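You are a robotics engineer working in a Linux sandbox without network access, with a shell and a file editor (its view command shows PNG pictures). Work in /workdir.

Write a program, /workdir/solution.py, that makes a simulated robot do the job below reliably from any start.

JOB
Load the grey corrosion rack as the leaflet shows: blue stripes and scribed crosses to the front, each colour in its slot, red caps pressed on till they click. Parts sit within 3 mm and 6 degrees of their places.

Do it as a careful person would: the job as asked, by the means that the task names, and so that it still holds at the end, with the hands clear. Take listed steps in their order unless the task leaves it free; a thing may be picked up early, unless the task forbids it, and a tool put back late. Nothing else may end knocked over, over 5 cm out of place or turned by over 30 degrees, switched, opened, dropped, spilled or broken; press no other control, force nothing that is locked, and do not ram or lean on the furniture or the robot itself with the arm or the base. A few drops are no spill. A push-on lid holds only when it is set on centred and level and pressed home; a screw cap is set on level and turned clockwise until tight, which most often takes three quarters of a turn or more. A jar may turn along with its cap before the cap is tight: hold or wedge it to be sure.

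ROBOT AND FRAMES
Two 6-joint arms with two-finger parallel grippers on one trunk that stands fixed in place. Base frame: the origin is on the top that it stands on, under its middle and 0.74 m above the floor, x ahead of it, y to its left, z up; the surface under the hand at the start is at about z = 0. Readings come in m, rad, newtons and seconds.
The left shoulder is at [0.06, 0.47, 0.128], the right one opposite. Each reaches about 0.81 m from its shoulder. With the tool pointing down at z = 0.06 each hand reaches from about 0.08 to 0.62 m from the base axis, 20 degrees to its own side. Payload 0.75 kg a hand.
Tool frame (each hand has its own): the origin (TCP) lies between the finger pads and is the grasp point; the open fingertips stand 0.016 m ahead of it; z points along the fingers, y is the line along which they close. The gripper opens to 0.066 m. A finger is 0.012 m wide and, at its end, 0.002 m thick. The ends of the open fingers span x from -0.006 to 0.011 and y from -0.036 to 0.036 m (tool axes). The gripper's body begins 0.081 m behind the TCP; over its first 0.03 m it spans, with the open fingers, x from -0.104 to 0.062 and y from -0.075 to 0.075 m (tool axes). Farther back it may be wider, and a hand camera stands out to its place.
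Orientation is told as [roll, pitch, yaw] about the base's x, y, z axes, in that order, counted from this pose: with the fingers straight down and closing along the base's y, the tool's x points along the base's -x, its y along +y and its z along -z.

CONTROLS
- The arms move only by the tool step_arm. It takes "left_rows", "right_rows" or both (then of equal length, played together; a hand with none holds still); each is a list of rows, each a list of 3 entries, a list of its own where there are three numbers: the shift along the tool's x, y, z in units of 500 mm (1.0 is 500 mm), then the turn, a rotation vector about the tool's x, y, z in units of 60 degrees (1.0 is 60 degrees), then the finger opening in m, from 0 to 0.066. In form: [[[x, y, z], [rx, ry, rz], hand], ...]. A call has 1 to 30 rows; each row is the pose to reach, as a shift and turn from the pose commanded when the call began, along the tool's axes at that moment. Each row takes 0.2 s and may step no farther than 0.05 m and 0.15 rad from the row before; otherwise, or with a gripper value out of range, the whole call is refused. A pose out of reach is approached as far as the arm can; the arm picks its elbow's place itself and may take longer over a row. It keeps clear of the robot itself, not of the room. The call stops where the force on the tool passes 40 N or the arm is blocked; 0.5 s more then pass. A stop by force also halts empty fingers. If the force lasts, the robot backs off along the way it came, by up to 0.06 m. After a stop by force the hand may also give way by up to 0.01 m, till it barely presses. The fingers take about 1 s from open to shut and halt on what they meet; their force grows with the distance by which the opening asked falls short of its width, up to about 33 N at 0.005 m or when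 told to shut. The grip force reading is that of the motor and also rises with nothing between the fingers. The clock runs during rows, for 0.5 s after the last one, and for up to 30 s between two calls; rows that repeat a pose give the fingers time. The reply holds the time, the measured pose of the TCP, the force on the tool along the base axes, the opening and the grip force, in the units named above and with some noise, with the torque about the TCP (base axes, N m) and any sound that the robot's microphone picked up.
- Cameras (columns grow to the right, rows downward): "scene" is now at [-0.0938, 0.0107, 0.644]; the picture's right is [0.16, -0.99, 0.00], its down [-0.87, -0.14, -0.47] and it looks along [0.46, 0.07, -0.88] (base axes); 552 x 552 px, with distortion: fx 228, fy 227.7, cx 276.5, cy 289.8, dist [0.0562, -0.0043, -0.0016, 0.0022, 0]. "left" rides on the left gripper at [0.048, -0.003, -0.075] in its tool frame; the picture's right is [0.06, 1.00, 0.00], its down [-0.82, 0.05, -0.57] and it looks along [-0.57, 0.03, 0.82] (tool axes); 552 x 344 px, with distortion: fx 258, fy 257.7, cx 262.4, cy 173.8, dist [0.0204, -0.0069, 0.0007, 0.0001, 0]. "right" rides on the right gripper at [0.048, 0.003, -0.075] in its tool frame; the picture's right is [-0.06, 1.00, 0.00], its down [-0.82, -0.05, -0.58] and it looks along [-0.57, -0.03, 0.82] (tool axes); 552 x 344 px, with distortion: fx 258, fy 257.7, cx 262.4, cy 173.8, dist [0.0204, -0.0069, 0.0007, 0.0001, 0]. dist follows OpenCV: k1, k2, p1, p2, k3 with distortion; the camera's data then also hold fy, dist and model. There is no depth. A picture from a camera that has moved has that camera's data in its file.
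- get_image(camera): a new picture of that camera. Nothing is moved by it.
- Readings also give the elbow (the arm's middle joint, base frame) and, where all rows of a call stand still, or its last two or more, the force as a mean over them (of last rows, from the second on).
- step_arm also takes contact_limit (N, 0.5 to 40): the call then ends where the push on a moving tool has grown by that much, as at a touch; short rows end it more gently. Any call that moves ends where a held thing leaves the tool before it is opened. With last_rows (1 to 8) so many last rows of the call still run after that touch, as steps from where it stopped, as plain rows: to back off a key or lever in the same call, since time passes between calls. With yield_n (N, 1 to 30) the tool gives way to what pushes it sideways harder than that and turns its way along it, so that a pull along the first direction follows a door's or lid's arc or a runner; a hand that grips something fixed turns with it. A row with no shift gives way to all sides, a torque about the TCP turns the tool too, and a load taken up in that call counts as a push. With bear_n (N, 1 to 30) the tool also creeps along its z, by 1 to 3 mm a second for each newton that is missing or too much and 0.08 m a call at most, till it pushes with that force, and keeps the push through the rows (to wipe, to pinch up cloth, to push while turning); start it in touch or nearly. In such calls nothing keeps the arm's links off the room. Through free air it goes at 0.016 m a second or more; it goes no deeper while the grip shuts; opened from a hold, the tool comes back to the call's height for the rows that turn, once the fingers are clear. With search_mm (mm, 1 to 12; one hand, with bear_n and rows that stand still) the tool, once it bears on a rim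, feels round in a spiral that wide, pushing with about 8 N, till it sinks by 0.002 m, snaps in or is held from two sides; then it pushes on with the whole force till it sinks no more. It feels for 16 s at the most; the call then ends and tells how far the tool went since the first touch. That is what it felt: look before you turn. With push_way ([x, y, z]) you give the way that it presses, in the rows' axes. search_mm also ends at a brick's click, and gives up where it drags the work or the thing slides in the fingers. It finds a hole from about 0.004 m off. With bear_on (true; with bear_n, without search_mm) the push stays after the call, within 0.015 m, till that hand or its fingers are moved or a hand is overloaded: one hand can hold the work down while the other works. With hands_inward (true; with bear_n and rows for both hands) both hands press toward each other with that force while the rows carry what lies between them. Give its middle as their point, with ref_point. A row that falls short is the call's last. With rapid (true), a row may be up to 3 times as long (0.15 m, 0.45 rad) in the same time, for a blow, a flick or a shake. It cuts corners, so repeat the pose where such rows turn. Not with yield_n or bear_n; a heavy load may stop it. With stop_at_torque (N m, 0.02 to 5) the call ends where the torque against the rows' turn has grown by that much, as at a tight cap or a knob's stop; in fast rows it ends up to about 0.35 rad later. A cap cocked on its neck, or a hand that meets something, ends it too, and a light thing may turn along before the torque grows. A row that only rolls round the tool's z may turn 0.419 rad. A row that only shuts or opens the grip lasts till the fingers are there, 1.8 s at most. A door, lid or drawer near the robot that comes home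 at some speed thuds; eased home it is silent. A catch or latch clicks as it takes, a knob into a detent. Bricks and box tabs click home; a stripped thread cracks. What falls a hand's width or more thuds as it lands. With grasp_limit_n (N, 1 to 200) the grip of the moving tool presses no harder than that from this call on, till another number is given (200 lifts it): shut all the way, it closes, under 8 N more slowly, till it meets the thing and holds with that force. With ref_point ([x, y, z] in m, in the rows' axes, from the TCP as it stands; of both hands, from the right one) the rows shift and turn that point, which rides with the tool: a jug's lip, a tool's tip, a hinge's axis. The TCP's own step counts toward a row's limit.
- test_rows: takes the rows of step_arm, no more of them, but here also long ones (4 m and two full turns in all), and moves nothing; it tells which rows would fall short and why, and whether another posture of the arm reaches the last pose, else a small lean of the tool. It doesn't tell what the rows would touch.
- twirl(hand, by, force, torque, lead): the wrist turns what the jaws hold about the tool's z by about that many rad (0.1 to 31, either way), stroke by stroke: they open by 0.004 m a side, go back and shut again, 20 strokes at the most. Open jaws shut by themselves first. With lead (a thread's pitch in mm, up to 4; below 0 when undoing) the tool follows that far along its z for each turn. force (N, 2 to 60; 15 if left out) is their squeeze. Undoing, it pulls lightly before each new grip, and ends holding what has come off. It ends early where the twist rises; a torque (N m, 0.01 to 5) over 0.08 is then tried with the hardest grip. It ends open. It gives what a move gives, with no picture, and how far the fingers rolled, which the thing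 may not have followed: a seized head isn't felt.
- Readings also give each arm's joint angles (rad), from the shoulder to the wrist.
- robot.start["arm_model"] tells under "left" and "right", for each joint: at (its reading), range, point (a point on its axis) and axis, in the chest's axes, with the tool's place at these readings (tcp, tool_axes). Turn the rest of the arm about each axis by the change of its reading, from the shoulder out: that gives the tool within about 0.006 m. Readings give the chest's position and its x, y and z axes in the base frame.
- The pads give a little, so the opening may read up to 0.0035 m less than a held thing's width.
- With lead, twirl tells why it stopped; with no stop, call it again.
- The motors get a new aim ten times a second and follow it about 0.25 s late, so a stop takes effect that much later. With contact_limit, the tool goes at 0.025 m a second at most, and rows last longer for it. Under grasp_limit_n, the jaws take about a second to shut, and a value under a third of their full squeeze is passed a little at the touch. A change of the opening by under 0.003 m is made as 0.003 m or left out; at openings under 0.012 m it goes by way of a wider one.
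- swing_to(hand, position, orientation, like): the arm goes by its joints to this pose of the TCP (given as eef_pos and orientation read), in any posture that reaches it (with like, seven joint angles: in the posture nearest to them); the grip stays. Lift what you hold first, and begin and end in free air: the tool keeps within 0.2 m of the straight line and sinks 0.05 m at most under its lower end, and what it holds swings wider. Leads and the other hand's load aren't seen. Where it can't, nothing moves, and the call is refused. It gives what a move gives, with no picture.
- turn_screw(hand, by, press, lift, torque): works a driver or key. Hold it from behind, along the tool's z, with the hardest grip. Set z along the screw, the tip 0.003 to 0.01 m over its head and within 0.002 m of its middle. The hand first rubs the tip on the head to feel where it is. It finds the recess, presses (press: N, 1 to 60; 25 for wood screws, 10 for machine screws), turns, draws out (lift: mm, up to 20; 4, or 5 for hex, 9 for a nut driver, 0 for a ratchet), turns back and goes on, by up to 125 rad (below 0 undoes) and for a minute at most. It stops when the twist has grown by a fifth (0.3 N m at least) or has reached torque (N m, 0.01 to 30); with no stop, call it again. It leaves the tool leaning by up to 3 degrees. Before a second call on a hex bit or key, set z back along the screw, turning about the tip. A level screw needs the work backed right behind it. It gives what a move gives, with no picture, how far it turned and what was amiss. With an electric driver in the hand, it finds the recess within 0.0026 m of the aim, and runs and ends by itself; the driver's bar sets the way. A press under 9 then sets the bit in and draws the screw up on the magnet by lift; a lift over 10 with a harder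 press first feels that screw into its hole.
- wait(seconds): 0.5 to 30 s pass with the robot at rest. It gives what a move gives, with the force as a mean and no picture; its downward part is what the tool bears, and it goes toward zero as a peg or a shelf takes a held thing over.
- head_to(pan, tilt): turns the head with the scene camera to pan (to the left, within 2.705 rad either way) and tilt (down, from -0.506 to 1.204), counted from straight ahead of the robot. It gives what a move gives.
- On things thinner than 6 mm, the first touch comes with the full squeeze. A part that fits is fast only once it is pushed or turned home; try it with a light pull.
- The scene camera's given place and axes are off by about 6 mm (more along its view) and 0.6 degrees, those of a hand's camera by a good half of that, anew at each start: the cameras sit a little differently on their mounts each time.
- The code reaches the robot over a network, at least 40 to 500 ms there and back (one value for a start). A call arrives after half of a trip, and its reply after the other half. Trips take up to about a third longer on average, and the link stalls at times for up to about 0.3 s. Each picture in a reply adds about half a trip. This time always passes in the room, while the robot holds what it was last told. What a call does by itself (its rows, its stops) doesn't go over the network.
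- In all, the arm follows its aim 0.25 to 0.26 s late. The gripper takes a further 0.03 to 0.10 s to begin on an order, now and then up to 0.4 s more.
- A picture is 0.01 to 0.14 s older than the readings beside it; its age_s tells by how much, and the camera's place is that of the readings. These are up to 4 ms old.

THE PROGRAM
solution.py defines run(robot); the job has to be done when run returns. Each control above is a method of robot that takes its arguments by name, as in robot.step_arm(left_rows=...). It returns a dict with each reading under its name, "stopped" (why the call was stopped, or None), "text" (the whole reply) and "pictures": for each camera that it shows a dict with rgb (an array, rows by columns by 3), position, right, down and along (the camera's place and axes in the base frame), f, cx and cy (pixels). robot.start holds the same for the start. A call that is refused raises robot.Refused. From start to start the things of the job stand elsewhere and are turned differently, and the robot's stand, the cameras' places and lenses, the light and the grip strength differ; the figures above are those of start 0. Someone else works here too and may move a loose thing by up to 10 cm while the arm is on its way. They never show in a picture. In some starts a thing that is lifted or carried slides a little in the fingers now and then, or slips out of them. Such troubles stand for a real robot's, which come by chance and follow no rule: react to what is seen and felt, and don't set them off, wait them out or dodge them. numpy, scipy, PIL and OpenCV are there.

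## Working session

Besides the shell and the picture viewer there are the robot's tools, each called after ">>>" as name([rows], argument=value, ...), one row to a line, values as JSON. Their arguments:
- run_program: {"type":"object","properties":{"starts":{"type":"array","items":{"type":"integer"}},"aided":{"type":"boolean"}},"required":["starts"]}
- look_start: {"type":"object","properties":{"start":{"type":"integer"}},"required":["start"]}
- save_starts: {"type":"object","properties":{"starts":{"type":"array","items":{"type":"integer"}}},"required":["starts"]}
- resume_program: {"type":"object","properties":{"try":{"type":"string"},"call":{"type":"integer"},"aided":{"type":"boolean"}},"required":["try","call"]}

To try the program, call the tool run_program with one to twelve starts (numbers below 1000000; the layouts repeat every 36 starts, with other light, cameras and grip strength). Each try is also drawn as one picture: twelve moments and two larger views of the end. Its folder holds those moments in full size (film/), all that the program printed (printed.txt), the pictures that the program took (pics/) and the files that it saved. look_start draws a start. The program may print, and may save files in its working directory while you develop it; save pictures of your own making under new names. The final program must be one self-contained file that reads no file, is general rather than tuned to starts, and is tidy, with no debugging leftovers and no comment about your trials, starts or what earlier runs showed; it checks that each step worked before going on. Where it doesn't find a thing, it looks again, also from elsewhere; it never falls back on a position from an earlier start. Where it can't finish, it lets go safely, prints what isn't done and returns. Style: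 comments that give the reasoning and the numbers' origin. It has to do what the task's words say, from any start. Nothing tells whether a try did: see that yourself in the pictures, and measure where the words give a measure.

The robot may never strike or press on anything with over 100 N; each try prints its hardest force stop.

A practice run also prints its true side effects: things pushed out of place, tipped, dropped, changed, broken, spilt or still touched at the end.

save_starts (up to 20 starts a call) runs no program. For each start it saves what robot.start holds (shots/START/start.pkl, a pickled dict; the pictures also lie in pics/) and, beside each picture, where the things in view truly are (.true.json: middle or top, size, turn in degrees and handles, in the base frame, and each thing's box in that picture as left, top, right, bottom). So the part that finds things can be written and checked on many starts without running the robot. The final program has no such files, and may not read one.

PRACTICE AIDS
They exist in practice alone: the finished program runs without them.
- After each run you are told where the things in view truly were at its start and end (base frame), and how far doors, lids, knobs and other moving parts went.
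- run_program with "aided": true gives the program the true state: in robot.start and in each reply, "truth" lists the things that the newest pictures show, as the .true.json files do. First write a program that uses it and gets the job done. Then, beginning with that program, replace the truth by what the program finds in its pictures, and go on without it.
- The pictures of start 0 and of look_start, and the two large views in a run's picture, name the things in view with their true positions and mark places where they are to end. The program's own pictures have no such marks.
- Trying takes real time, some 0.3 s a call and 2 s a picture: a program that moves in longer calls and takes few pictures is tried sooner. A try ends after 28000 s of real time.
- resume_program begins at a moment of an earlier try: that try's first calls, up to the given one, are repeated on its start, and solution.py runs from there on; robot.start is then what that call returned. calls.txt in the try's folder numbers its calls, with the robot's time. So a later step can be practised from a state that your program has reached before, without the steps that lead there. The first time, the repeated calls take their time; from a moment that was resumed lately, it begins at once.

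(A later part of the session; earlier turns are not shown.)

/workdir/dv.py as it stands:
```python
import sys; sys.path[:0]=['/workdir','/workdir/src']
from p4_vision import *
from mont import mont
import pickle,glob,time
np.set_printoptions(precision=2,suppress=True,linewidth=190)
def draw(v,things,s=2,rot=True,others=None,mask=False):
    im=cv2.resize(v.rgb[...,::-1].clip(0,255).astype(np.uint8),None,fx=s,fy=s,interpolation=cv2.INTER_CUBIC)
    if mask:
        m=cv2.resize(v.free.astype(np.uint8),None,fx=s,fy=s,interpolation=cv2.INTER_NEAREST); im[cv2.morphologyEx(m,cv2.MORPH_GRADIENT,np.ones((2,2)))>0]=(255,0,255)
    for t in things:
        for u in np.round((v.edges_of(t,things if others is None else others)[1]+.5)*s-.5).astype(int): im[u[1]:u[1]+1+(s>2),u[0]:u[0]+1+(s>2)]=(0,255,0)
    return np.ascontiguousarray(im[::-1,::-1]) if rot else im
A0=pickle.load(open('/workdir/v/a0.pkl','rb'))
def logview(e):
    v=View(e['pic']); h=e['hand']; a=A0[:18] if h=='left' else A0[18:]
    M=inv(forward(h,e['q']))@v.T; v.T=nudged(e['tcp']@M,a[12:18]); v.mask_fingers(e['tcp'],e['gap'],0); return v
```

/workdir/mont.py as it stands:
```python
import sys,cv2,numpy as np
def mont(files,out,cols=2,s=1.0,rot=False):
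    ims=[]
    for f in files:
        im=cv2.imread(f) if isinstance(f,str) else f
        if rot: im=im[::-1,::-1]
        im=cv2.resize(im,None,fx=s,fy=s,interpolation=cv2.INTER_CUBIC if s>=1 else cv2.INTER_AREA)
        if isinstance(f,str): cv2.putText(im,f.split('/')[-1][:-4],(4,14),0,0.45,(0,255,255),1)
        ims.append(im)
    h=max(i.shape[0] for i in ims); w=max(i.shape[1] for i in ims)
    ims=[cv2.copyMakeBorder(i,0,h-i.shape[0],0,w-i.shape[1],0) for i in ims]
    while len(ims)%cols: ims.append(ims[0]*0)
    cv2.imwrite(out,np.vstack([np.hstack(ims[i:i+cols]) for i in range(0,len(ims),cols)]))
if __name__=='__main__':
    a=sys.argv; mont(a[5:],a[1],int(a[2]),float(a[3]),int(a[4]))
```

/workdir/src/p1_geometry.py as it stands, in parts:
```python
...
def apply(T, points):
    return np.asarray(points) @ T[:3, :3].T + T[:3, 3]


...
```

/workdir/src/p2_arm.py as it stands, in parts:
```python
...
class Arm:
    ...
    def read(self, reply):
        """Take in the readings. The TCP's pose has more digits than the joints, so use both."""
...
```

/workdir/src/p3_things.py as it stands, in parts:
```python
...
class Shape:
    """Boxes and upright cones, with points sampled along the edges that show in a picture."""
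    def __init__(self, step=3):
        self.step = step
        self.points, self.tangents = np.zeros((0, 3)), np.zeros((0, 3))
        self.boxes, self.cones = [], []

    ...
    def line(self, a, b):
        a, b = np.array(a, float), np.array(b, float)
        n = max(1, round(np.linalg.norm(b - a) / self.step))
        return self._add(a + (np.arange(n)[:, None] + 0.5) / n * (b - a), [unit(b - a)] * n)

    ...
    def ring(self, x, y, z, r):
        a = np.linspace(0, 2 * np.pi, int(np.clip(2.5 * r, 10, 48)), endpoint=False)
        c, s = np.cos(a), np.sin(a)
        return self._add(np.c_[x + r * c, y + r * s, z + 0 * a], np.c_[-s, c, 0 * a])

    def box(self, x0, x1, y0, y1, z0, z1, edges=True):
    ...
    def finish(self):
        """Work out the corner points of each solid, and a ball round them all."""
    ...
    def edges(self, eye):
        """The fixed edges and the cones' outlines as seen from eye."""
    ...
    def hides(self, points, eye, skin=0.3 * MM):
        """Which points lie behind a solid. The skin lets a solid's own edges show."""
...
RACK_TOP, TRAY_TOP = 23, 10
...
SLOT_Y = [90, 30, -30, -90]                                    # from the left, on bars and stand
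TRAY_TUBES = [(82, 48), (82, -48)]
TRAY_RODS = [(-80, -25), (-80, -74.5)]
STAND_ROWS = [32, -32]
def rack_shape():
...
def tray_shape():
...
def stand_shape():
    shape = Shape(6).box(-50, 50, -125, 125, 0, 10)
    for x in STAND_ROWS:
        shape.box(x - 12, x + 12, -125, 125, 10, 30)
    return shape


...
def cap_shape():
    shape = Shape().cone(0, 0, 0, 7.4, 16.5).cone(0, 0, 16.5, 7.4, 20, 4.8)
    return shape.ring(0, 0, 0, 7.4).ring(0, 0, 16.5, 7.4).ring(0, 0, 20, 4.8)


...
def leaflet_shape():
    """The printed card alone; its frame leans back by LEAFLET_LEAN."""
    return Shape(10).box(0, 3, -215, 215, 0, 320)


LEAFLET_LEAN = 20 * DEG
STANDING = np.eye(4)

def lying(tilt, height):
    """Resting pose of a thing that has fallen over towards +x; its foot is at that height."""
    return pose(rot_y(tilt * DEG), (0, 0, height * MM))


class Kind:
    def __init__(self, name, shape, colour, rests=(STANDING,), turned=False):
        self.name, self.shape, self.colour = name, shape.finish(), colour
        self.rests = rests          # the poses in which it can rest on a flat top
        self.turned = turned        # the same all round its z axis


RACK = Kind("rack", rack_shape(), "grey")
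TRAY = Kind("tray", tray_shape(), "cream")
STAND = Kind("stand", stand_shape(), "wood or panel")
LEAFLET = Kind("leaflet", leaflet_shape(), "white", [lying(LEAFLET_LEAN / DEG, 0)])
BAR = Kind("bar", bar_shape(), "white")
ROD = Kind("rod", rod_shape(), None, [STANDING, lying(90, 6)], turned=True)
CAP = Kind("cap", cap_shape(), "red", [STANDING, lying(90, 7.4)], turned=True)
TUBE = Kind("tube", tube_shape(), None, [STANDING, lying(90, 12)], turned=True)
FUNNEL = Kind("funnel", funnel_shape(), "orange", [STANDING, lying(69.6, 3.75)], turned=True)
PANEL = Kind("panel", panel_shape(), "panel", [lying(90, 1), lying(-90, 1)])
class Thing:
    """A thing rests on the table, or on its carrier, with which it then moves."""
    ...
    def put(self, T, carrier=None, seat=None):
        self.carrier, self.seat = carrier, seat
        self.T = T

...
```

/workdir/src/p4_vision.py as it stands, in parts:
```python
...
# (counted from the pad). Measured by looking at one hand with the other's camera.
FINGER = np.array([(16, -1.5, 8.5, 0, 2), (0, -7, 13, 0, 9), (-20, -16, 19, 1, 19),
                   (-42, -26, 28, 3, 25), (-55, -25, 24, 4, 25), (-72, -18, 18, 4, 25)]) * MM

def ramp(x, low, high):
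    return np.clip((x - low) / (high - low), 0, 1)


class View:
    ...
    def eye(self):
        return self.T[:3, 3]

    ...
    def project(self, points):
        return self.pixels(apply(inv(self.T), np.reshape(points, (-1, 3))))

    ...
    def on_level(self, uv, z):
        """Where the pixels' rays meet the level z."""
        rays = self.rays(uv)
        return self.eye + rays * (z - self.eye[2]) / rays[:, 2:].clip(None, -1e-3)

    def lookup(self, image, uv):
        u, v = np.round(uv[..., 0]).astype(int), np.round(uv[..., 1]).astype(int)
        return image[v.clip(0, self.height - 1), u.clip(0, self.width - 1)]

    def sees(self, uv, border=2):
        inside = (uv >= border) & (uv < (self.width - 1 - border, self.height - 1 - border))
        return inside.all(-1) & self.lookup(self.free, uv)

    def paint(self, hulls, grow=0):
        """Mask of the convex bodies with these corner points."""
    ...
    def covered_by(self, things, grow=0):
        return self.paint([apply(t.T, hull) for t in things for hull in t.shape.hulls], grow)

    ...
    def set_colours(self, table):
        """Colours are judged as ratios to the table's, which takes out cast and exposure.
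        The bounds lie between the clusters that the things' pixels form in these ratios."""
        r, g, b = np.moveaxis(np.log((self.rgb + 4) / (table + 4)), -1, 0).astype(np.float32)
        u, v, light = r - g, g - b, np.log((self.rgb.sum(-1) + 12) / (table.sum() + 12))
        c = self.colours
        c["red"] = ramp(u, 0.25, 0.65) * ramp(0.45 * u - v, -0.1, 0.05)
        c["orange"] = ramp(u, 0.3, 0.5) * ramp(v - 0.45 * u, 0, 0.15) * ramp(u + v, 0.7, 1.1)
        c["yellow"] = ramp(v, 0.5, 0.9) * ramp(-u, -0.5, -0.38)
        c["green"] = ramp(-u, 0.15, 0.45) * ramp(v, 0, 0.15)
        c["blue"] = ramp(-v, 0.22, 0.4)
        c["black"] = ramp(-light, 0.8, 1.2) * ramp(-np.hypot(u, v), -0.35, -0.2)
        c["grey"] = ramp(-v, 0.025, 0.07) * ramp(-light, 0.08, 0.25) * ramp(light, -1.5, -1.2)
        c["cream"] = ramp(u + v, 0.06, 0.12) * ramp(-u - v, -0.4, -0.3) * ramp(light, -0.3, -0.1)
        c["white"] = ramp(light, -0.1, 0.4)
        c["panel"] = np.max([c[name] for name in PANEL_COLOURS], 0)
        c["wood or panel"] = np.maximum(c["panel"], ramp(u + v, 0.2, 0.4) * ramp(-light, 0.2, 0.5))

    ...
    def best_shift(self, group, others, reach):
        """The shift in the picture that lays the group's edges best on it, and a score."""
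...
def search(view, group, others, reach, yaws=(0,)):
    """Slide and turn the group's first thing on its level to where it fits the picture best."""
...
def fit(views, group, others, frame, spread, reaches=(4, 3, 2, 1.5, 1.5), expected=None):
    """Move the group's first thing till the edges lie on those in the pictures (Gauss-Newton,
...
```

View /workdir/v/a.png

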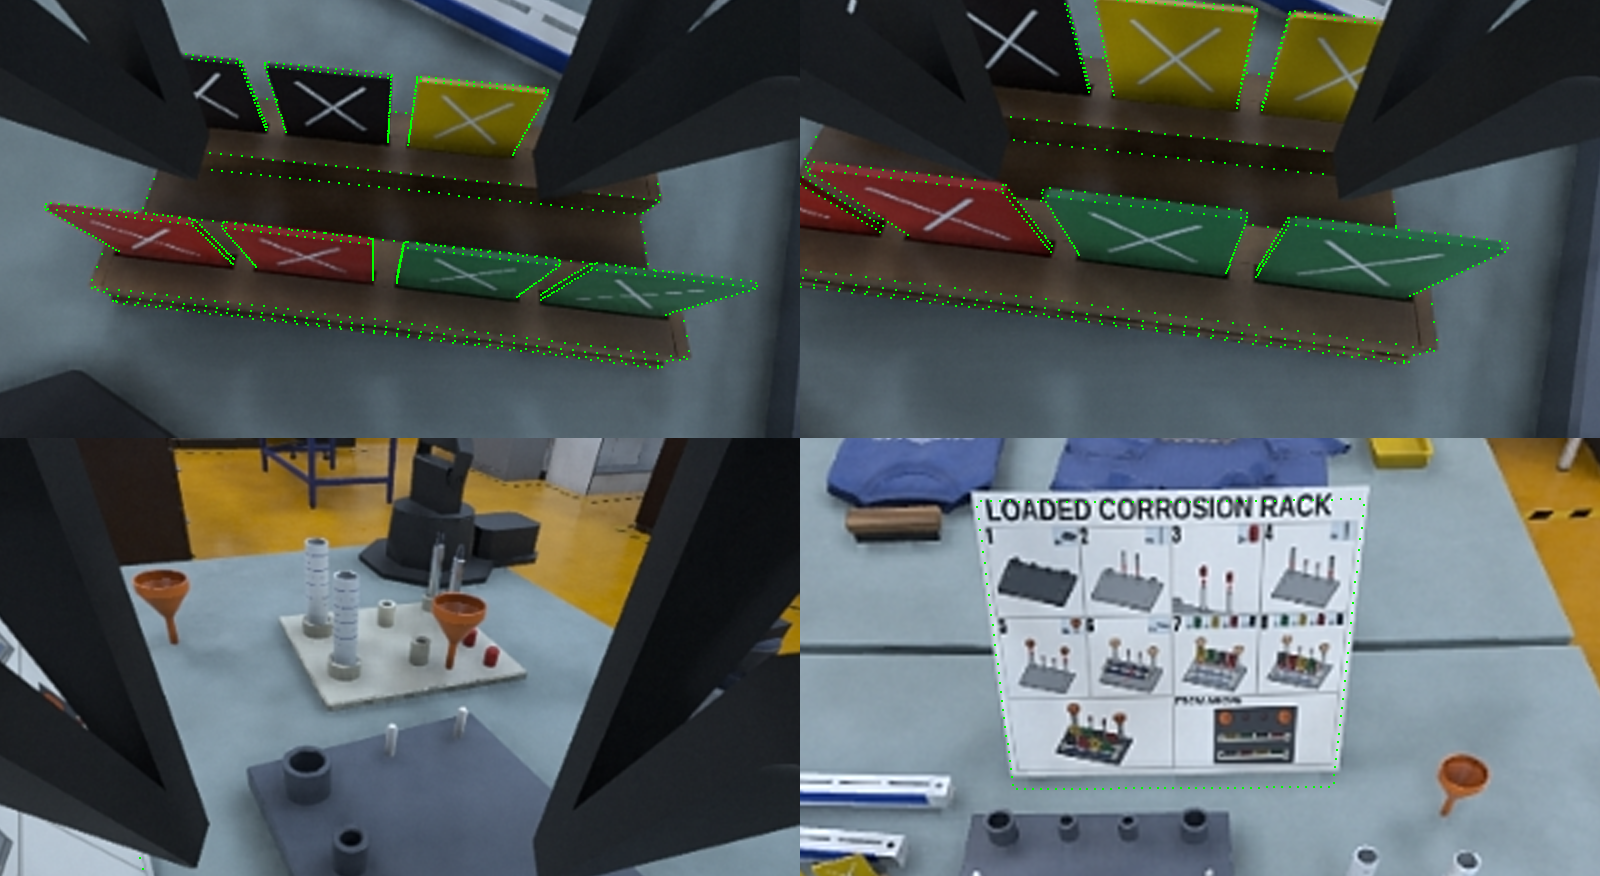

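```bash
cd /workdir/src && python3 - <<'EOF'
s=open('p3_things.py').read()
s=s.replace('''Shape(6).box(-50, 50, -125, 125, 0, 10)''','''Shape(6).box(-50, 50, -124, 124, 0, 8)''').replace("shape.box(x - 12, x + 12, -125, 125, 10, 30)","shape.box(x - 15.5, x + 15.5, -124, 124, 8, 30)")
s=s.replace('''    """The printed card alone; its frame leans back by LEAFLET_LEAN."""
    return Shape(10).box(0, 3, -215, 215, 0, 320)


LEAFLET_LEAN = 20 * DEG
STANDING''','''    return Shape(10).box(0, 8, -208, 208, 0, 315, edges=False).line((0, -208, 0), (0, 208, 0)) \\
        .line((0, -208, 0), (0, -208, 315)).line((0, 208, 0), (0, 208, 315)) \\
        .line((0, -208, 315), (0, 208, 315))


STANDING''').replace("[lying(LEAFLET_LEAN / DEG, 0)]","[lying(30, 7)]")
s=s.replace("return shape.ring(0, 0, 0, 7.4).ring(0, 0, 16.5, 7.4)","return shape.ring(0, 0, 0, 7.4).ring(0, 0, 0, 4.6).ring(0, 0, 16.5, 7.4)")
s=s.replace('''    def __init__(self, name, shape, colour, rests=(STANDING,), turned=False):
        self.name, self.shape, self.colour = name, shape.finish(), colour
        self.rests = rests          # the poses in which it can rest on a flat top
        self.turned = turned        # the same all round its z axis
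''','''    def __init__(self, name, shape, colour, rests=(STANDING,), turned=False, swivel=180):
        self.name, self.shape, self.colour = name, shape.finish(), colour
        self.rests = rests          # the poses in which it can rest on a flat top
        self.turned = turned        # the same all round its z axis
        self.swivel = swivel        # how far it may be turned from facing the robot, degrees
''').replace('rack_shape(), "grey")','rack_shape(), "grey", swivel=45)').replace('tray_shape(), "cream")','tray_shape(), "cream", swivel=80)').replace('"wood or panel")','"wood or panel", swivel=80)').replace("[lying(30, 7)])","[lying(30, 7)], swivel=45)")
open('p3_things.py','w').write(s)
s=open('p4_vision.py').read()
s=s.replace('''c["orange"] = ramp(u, 0.3, 0.5) * ramp''','''c["orange"] = ramp(u - 0.2 * v, 0.27, 0.4) * ramp''')
s=s.replace("(0, -7, 13, 0, 9), (-20, -16, 19, 1, 19),\n                   (-42, -26, 28, 3, 25), (-55, -25, 24, 4, 25)","(0, -7, 13, 0, 8.5), (-20, -16, 16.5, 2.5, 20),\n                   (-42, -26, 27, 4, 25), (-55, -25, 24, 4, 25)")
s=s.replace('''        c["panel"] = np.max''','''        c["bright"] = ramp(light, 0.12, 0.28)
        c["panel"] = np.max''')
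open('p4_vision.py','w').write(s)
EOF
cat > p5_find.py <<'EOF'
from p4_vision import *


# ----------------------------------------------------------------------------------------------
# Finding things in one picture
# ----------------------------------------------------------------------------------------------

TABLE_LOW, TABLE_HIGH = np.array([-0.1, -0.7]), np.array([0.85, 0.7])     # the part that is searched
ON_LEVEL = (0.02, 0.02, 0.3 * MM, 0.002, 0.002, 0.3)       # free to slide and turn, but resting


def on_table(points):
    return ((points[..., :2] > TABLE_LOW) & (points[..., :2] < TABLE_HIGH)).all(-1)


def support(things, point):
    """The flat thing under this point (None for the table), and the height of its top."""
    for thing in things:
        top = {RACK: RACK_TOP, TRAY: TRAY_TOP}.get(thing.kind)
        if top and np.all(np.abs(apply(inv(thing.T), point)[:2]) < thing.shape.boxes[0][1, :2]):
            return thing, top * MM
    return None, 0.0


def group_of(thing, things):
    """The stand is known best by the panels in it; anything else by its own edges."""
    return [thing] + [t for t in things if t.carrier is thing and thing.kind is STAND]


def blobs(view, mask, kind):
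    """Middles of the patches in the mask that could be a thing of this kind, largest first."""
    joined = cv2.morphologyEx((mask & view.free).astype(np.uint8), cv2.MORPH_CLOSE, np.ones((3, 3)))
    _, _, stats, centres = cv2.connectedComponentsWithStats(joined)
    height = apply(kind.rests[0], kind.shape.middle)[2]
    sides = np.sort(np.ptp(kind.shape.corners, axis=0))
    found = []
    for area, uv in zip(stats[1:, cv2.CC_STAT_AREA], centres[1:]):
        point = view.on_level(uv, height)[0]
        scale = view.focal[0] / ((point - view.eye) @ view.T[:3, 2])
        if on_table(point) and 0.08 < area / (sides[1] * sides[2] * scale ** 2) < 5:
            found.append((area, tuple(uv)))
    return [np.array(uv) for _, uv in sorted(found, reverse=True)]


def coverage(view, thing, others):
    """How much of the thing's outline in the picture is filled with its colour."""
    if thing.colour is None:
        return 0.5
    points = np.vstack([apply(thing.T, hull.mean(0) + share * (hull - hull.mean(0)))
                        for hull in thing.shape.hulls for share in (0.2, 0.45, 0.7)])
    shown = view.sees(view.project(points))
    for other in others:
        if other is not thing and other is not thing.carrier:
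            back = inv(other.T)
            shown &= ~other.shape.hides(apply(back, points), apply(back, view.eye))
    return view.lookup(view.colours[thing.colour], view.project(points))[shown].sum() / (shown.sum() + 1)


def recognise(view, thing, things, uv, reach):
    """Try each way in which the thing can rest near this pixel; keep the best, return its score."""
    kind, group = thing.kind, group_of(thing, things)
    others = [t for t in things if t is not thing]
    trials = []
    for rest in kind.rests:
        middle = apply(rest, kind.shape.middle)
        carrier, level = support(others, view.on_level(uv, middle[2] + 0.01)[0])
        if kind in (RACK, TRAY, STAND, LEAFLET):
            carrier, level = None, 0.0
        point = view.on_level(uv, middle[2] + level)[0]
        step = 10 if kind.shape.radius > 0.1 else 20
        yaws = np.arange(-kind.swivel, kind.swivel, step) * DEG
        for yaw in [0] if kind.turned and rest is STANDING else yaws:
            thing.put(at(*point, yaw) @ at(*-middle) @ rest, carrier)
            trials.append((search(view, group, others, reach), thing.T, carrier, step * DEG))
    results = []
    for _, T, carrier, step in sorted(trials, key=lambda trial: -trial[0])[:4]:
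        thing.put(T, carrier)
        search(view, group, others, reach / 3, np.linspace(-step, step, 5) / 2)
        share = fit([view], group, others, at(*thing.middle), ON_LEVEL)[0]
        results.append((share / 2 + view.best_shift(group, others, 1)[0], thing.T, carrier))
    score, T, carrier = max(results, key=lambda result: result[0])
    thing.put(T, carrier)
    return score


def discover(view, thing, things, mask, tries=3):
    """Look for the thing at the largest patches of the mask."""
    results = []
    for uv in blobs(view, mask, thing.kind)[:tries]:
        score = recognise(view, thing, things, uv, max(0.6 * thing.shape.radius, 0.012))
        results.append((score, thing.T, thing.carrier))
    if not results:
        return 0.0
    score, T, carrier = max(results, key=lambda result: result[0])
    thing.put(T, carrier)
    return score
EOF
cd .. && sed -i 's/from p4_vision import/from p5_find import/' dv.py && cat > t2.py <<'EOF'
from dv import *
ims=[]
for s in map(int,sys.argv[1:]):
    r=pickle.load(open(f'runs/008_start{s}/scene.pkl','rb')); v=View(r['pictures']['scene']); t0=time.time()
    X,Y=np.meshgrid(np.arange(.0,.55,.01),np.arange(-.35,.35,.01)); v.set_colours(np.median(v.lookup(v.rgb,v.project(np.c_[X.ravel(),Y.ravel(),0*X.ravel()])),0))
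    v.free=~v.paint([np.array([(x,y,z) for x in (-.2,.17) for y in (s_*.37,s_*.6) for z in (0,.05)]) for s_ in (1,-1)]+[np.array([(x,y,z) for x in (-.1,.1) for y in (-.05,.05) for z in (0,.3)])])
    W=[]; out=[]
    for kind in (RACK,LEAFLET,TRAY,STAND,BAR,BAR,FUNNEL,FUNNEL,CAP,CAP):
        t=Thing(kind,np.eye(4)); ch=[Thing(PANEL,at(x*MM,y*MM,.013),t) for x in STAND_ROWS for y in SLOT_Y] if kind is STAND else []
        col={'white':'bright'}.get(kind.colour,kind.colour)
        hide=[w for w in W if w.kind in {FUNNEL:(FUNNEL,),CAP:(CAP,FUNNEL,PANEL,LEAFLET)}.get(kind,(w.kind,))]
        m=(v.colours[col]>(.3 if kind is CAP else .5))&~v.covered_by(hide,2)
        sc=discover(v,t,W+ch,m); W+=[t]+ch; out.append(f'{kind.name[:3]} {sc:.2f}')
        if kind is TRAY: W+=[Thing(k,at(x*MM,y*MM,.01),t) for k,P in ((ROD,TRAY_RODS),(TUBE,TRAY_TUBES)) for x,y in P]
    print(s,*out,f'{time.time()-t0:.1f}s'); ims.append(draw(v,W,2,False)[280:720,150:1000])
mont(ims,'v/a.png',3,.65)
EOF
python3 t2.py 0 1 2 3 4 5 6 7 8 9 10 11
```

```text
0 rac 0.97 lea 1.37 tra 0.79 sta 1.11 bar 1.29 bar 1.29 fun 1.84 fun 1.73 cap 1.34 cap 1.33 5.5s
1 rac 0.97 lea 0.73 tra 0.94 sta 1.01 bar 1.31 bar 1.25 fun 1.78 fun 1.66 cap 1.37 cap 1.27 7.0s
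2 rac 0.91 lea 0.72 tra 0.92 sta 0.95 bar 1.28 bar 1.28 fun 1.60 fun 1.56 cap 1.19 cap 1.18 5.6s
3 rac 0.95 lea 0.73 tra 0.92 sta 1.01 bar 1.23 bar 1.23 fun 1.56 fun 1.44 cap 1.14 cap 1.11 5.4s
4 rac 1.03 lea 1.01 tra 0.84 sta 1.04 bar 1.24 bar 1.21 fun 1.65 fun 1.58 cap 1.25 cap 1.19 4.5s
5 rac 0.97 lea 1.20 tra 0.78 sta 0.99 bar 1.26 bar 1.26 fun 1.75 fun 1.63 cap 1.34 cap 1.26 6.0s
6 rac 1.03 lea 1.05 tra 0.93 sta 1.06 bar 1.23 bar 1.23 fun 1.60 fun 1.59 cap 1.21 cap 1.18 5.5s
7 rac 0.87 lea 0.00 tra 0.79 sta 1.03 bar 1.21 bar 1.13 fun 1.71 fun 1.62 cap 1.28 cap 1.24 6.7s
8 rac 0.78 lea 1.27 tra 0.74 sta 0.93 bar 1.22 bar 1.17 fun 1.64 fun 1.63 cap 1.33 cap 1.22 4.3s
9 rac 0.95 lea 1.04 tra 0.85 sta 1.04 bar 1.40 bar 1.24 fun 1.83 fun 1.75 cap 1.26 cap 1.22 5.4s
10 rac 0.91 lea 0.79 tra 0.89 sta 0.95 bar 1.28 bar 1.28 fun 1.75 fun 1.65 cap 1.30 cap 1.26 6.5s
11 rac 0.89 lea 0.86 tra 0.78 sta 0.97 bar 1.20 bar 1.13 fun 1.68 fun 1.68 cap 1.29 cap 1.14 5.1s
```

View /workdir/v/a.png

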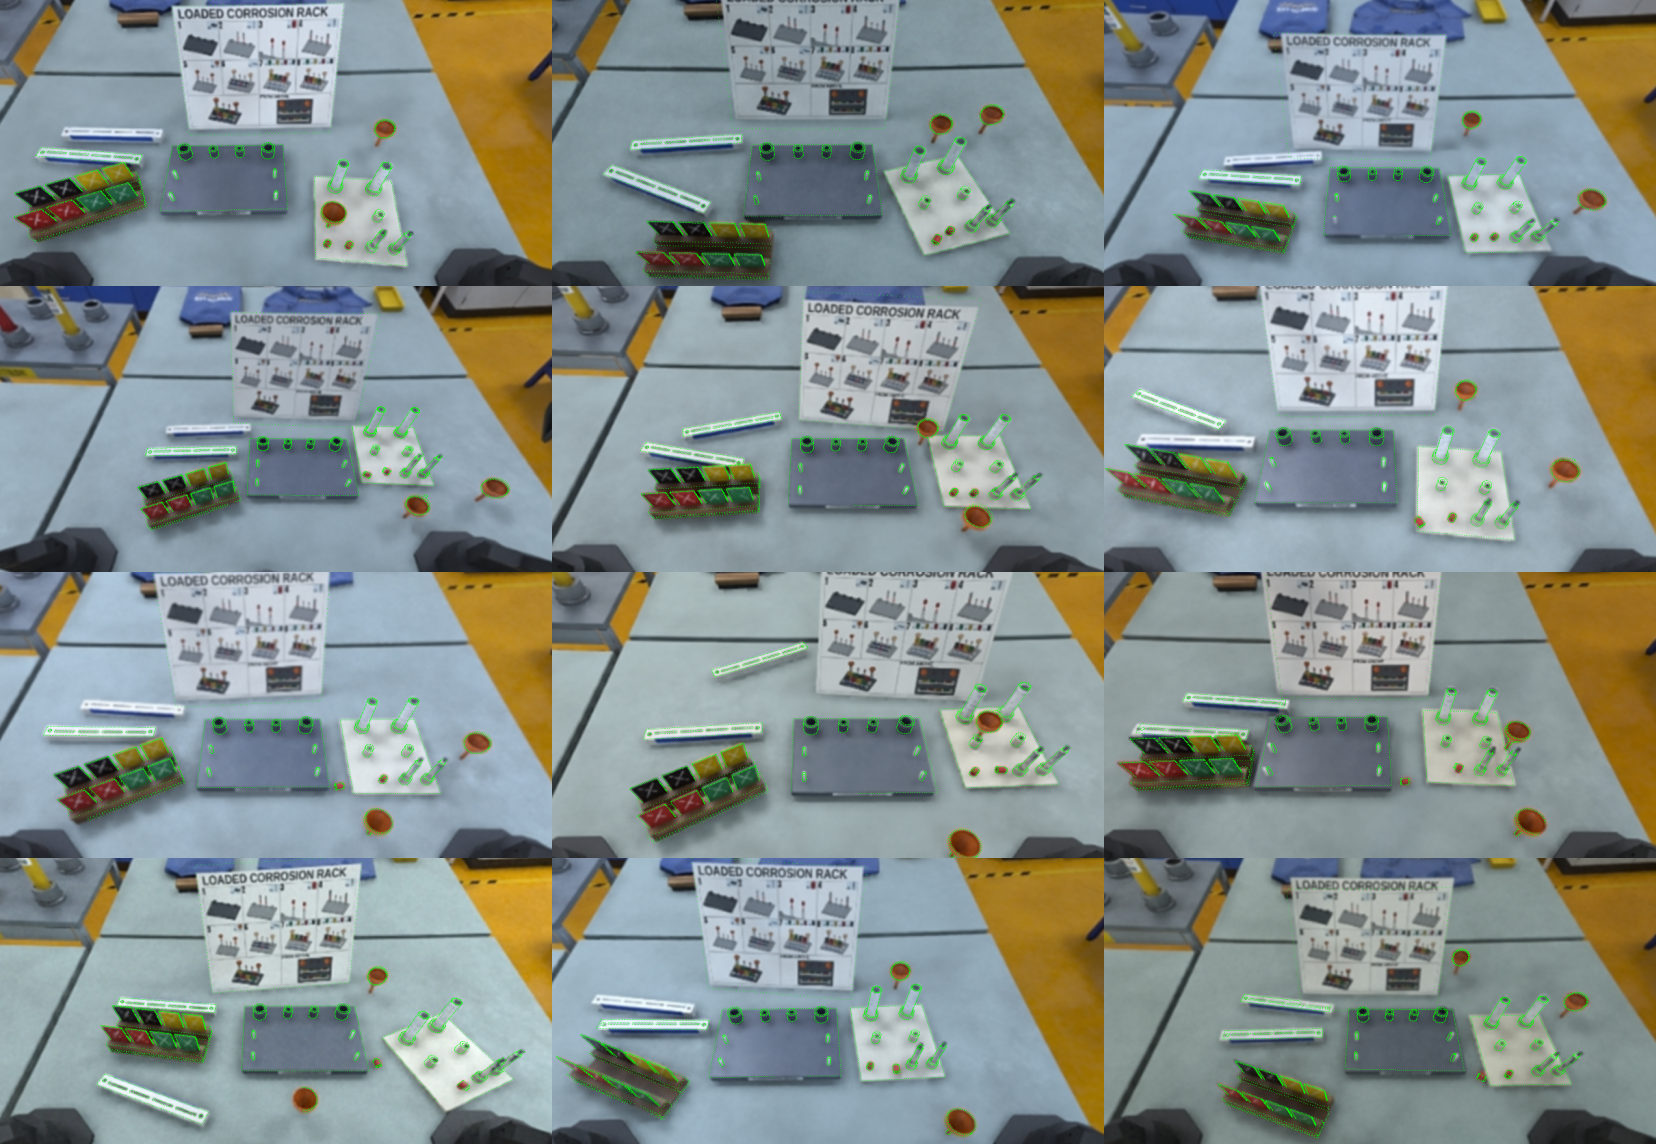

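```bash
cd /workdir && wc -l src/* && cat src/p1_geometry.py src/p2_arm.py
```

```text
      0 src/__pycache__
    161 src/p1_geometry.py
    130 src/p2_arm.py
    245 src/p3_things.py
    230 src/p4_vision.py
     96 src/p5_find.py
    862 totalwc: src/__pycache__: Is a directory
```

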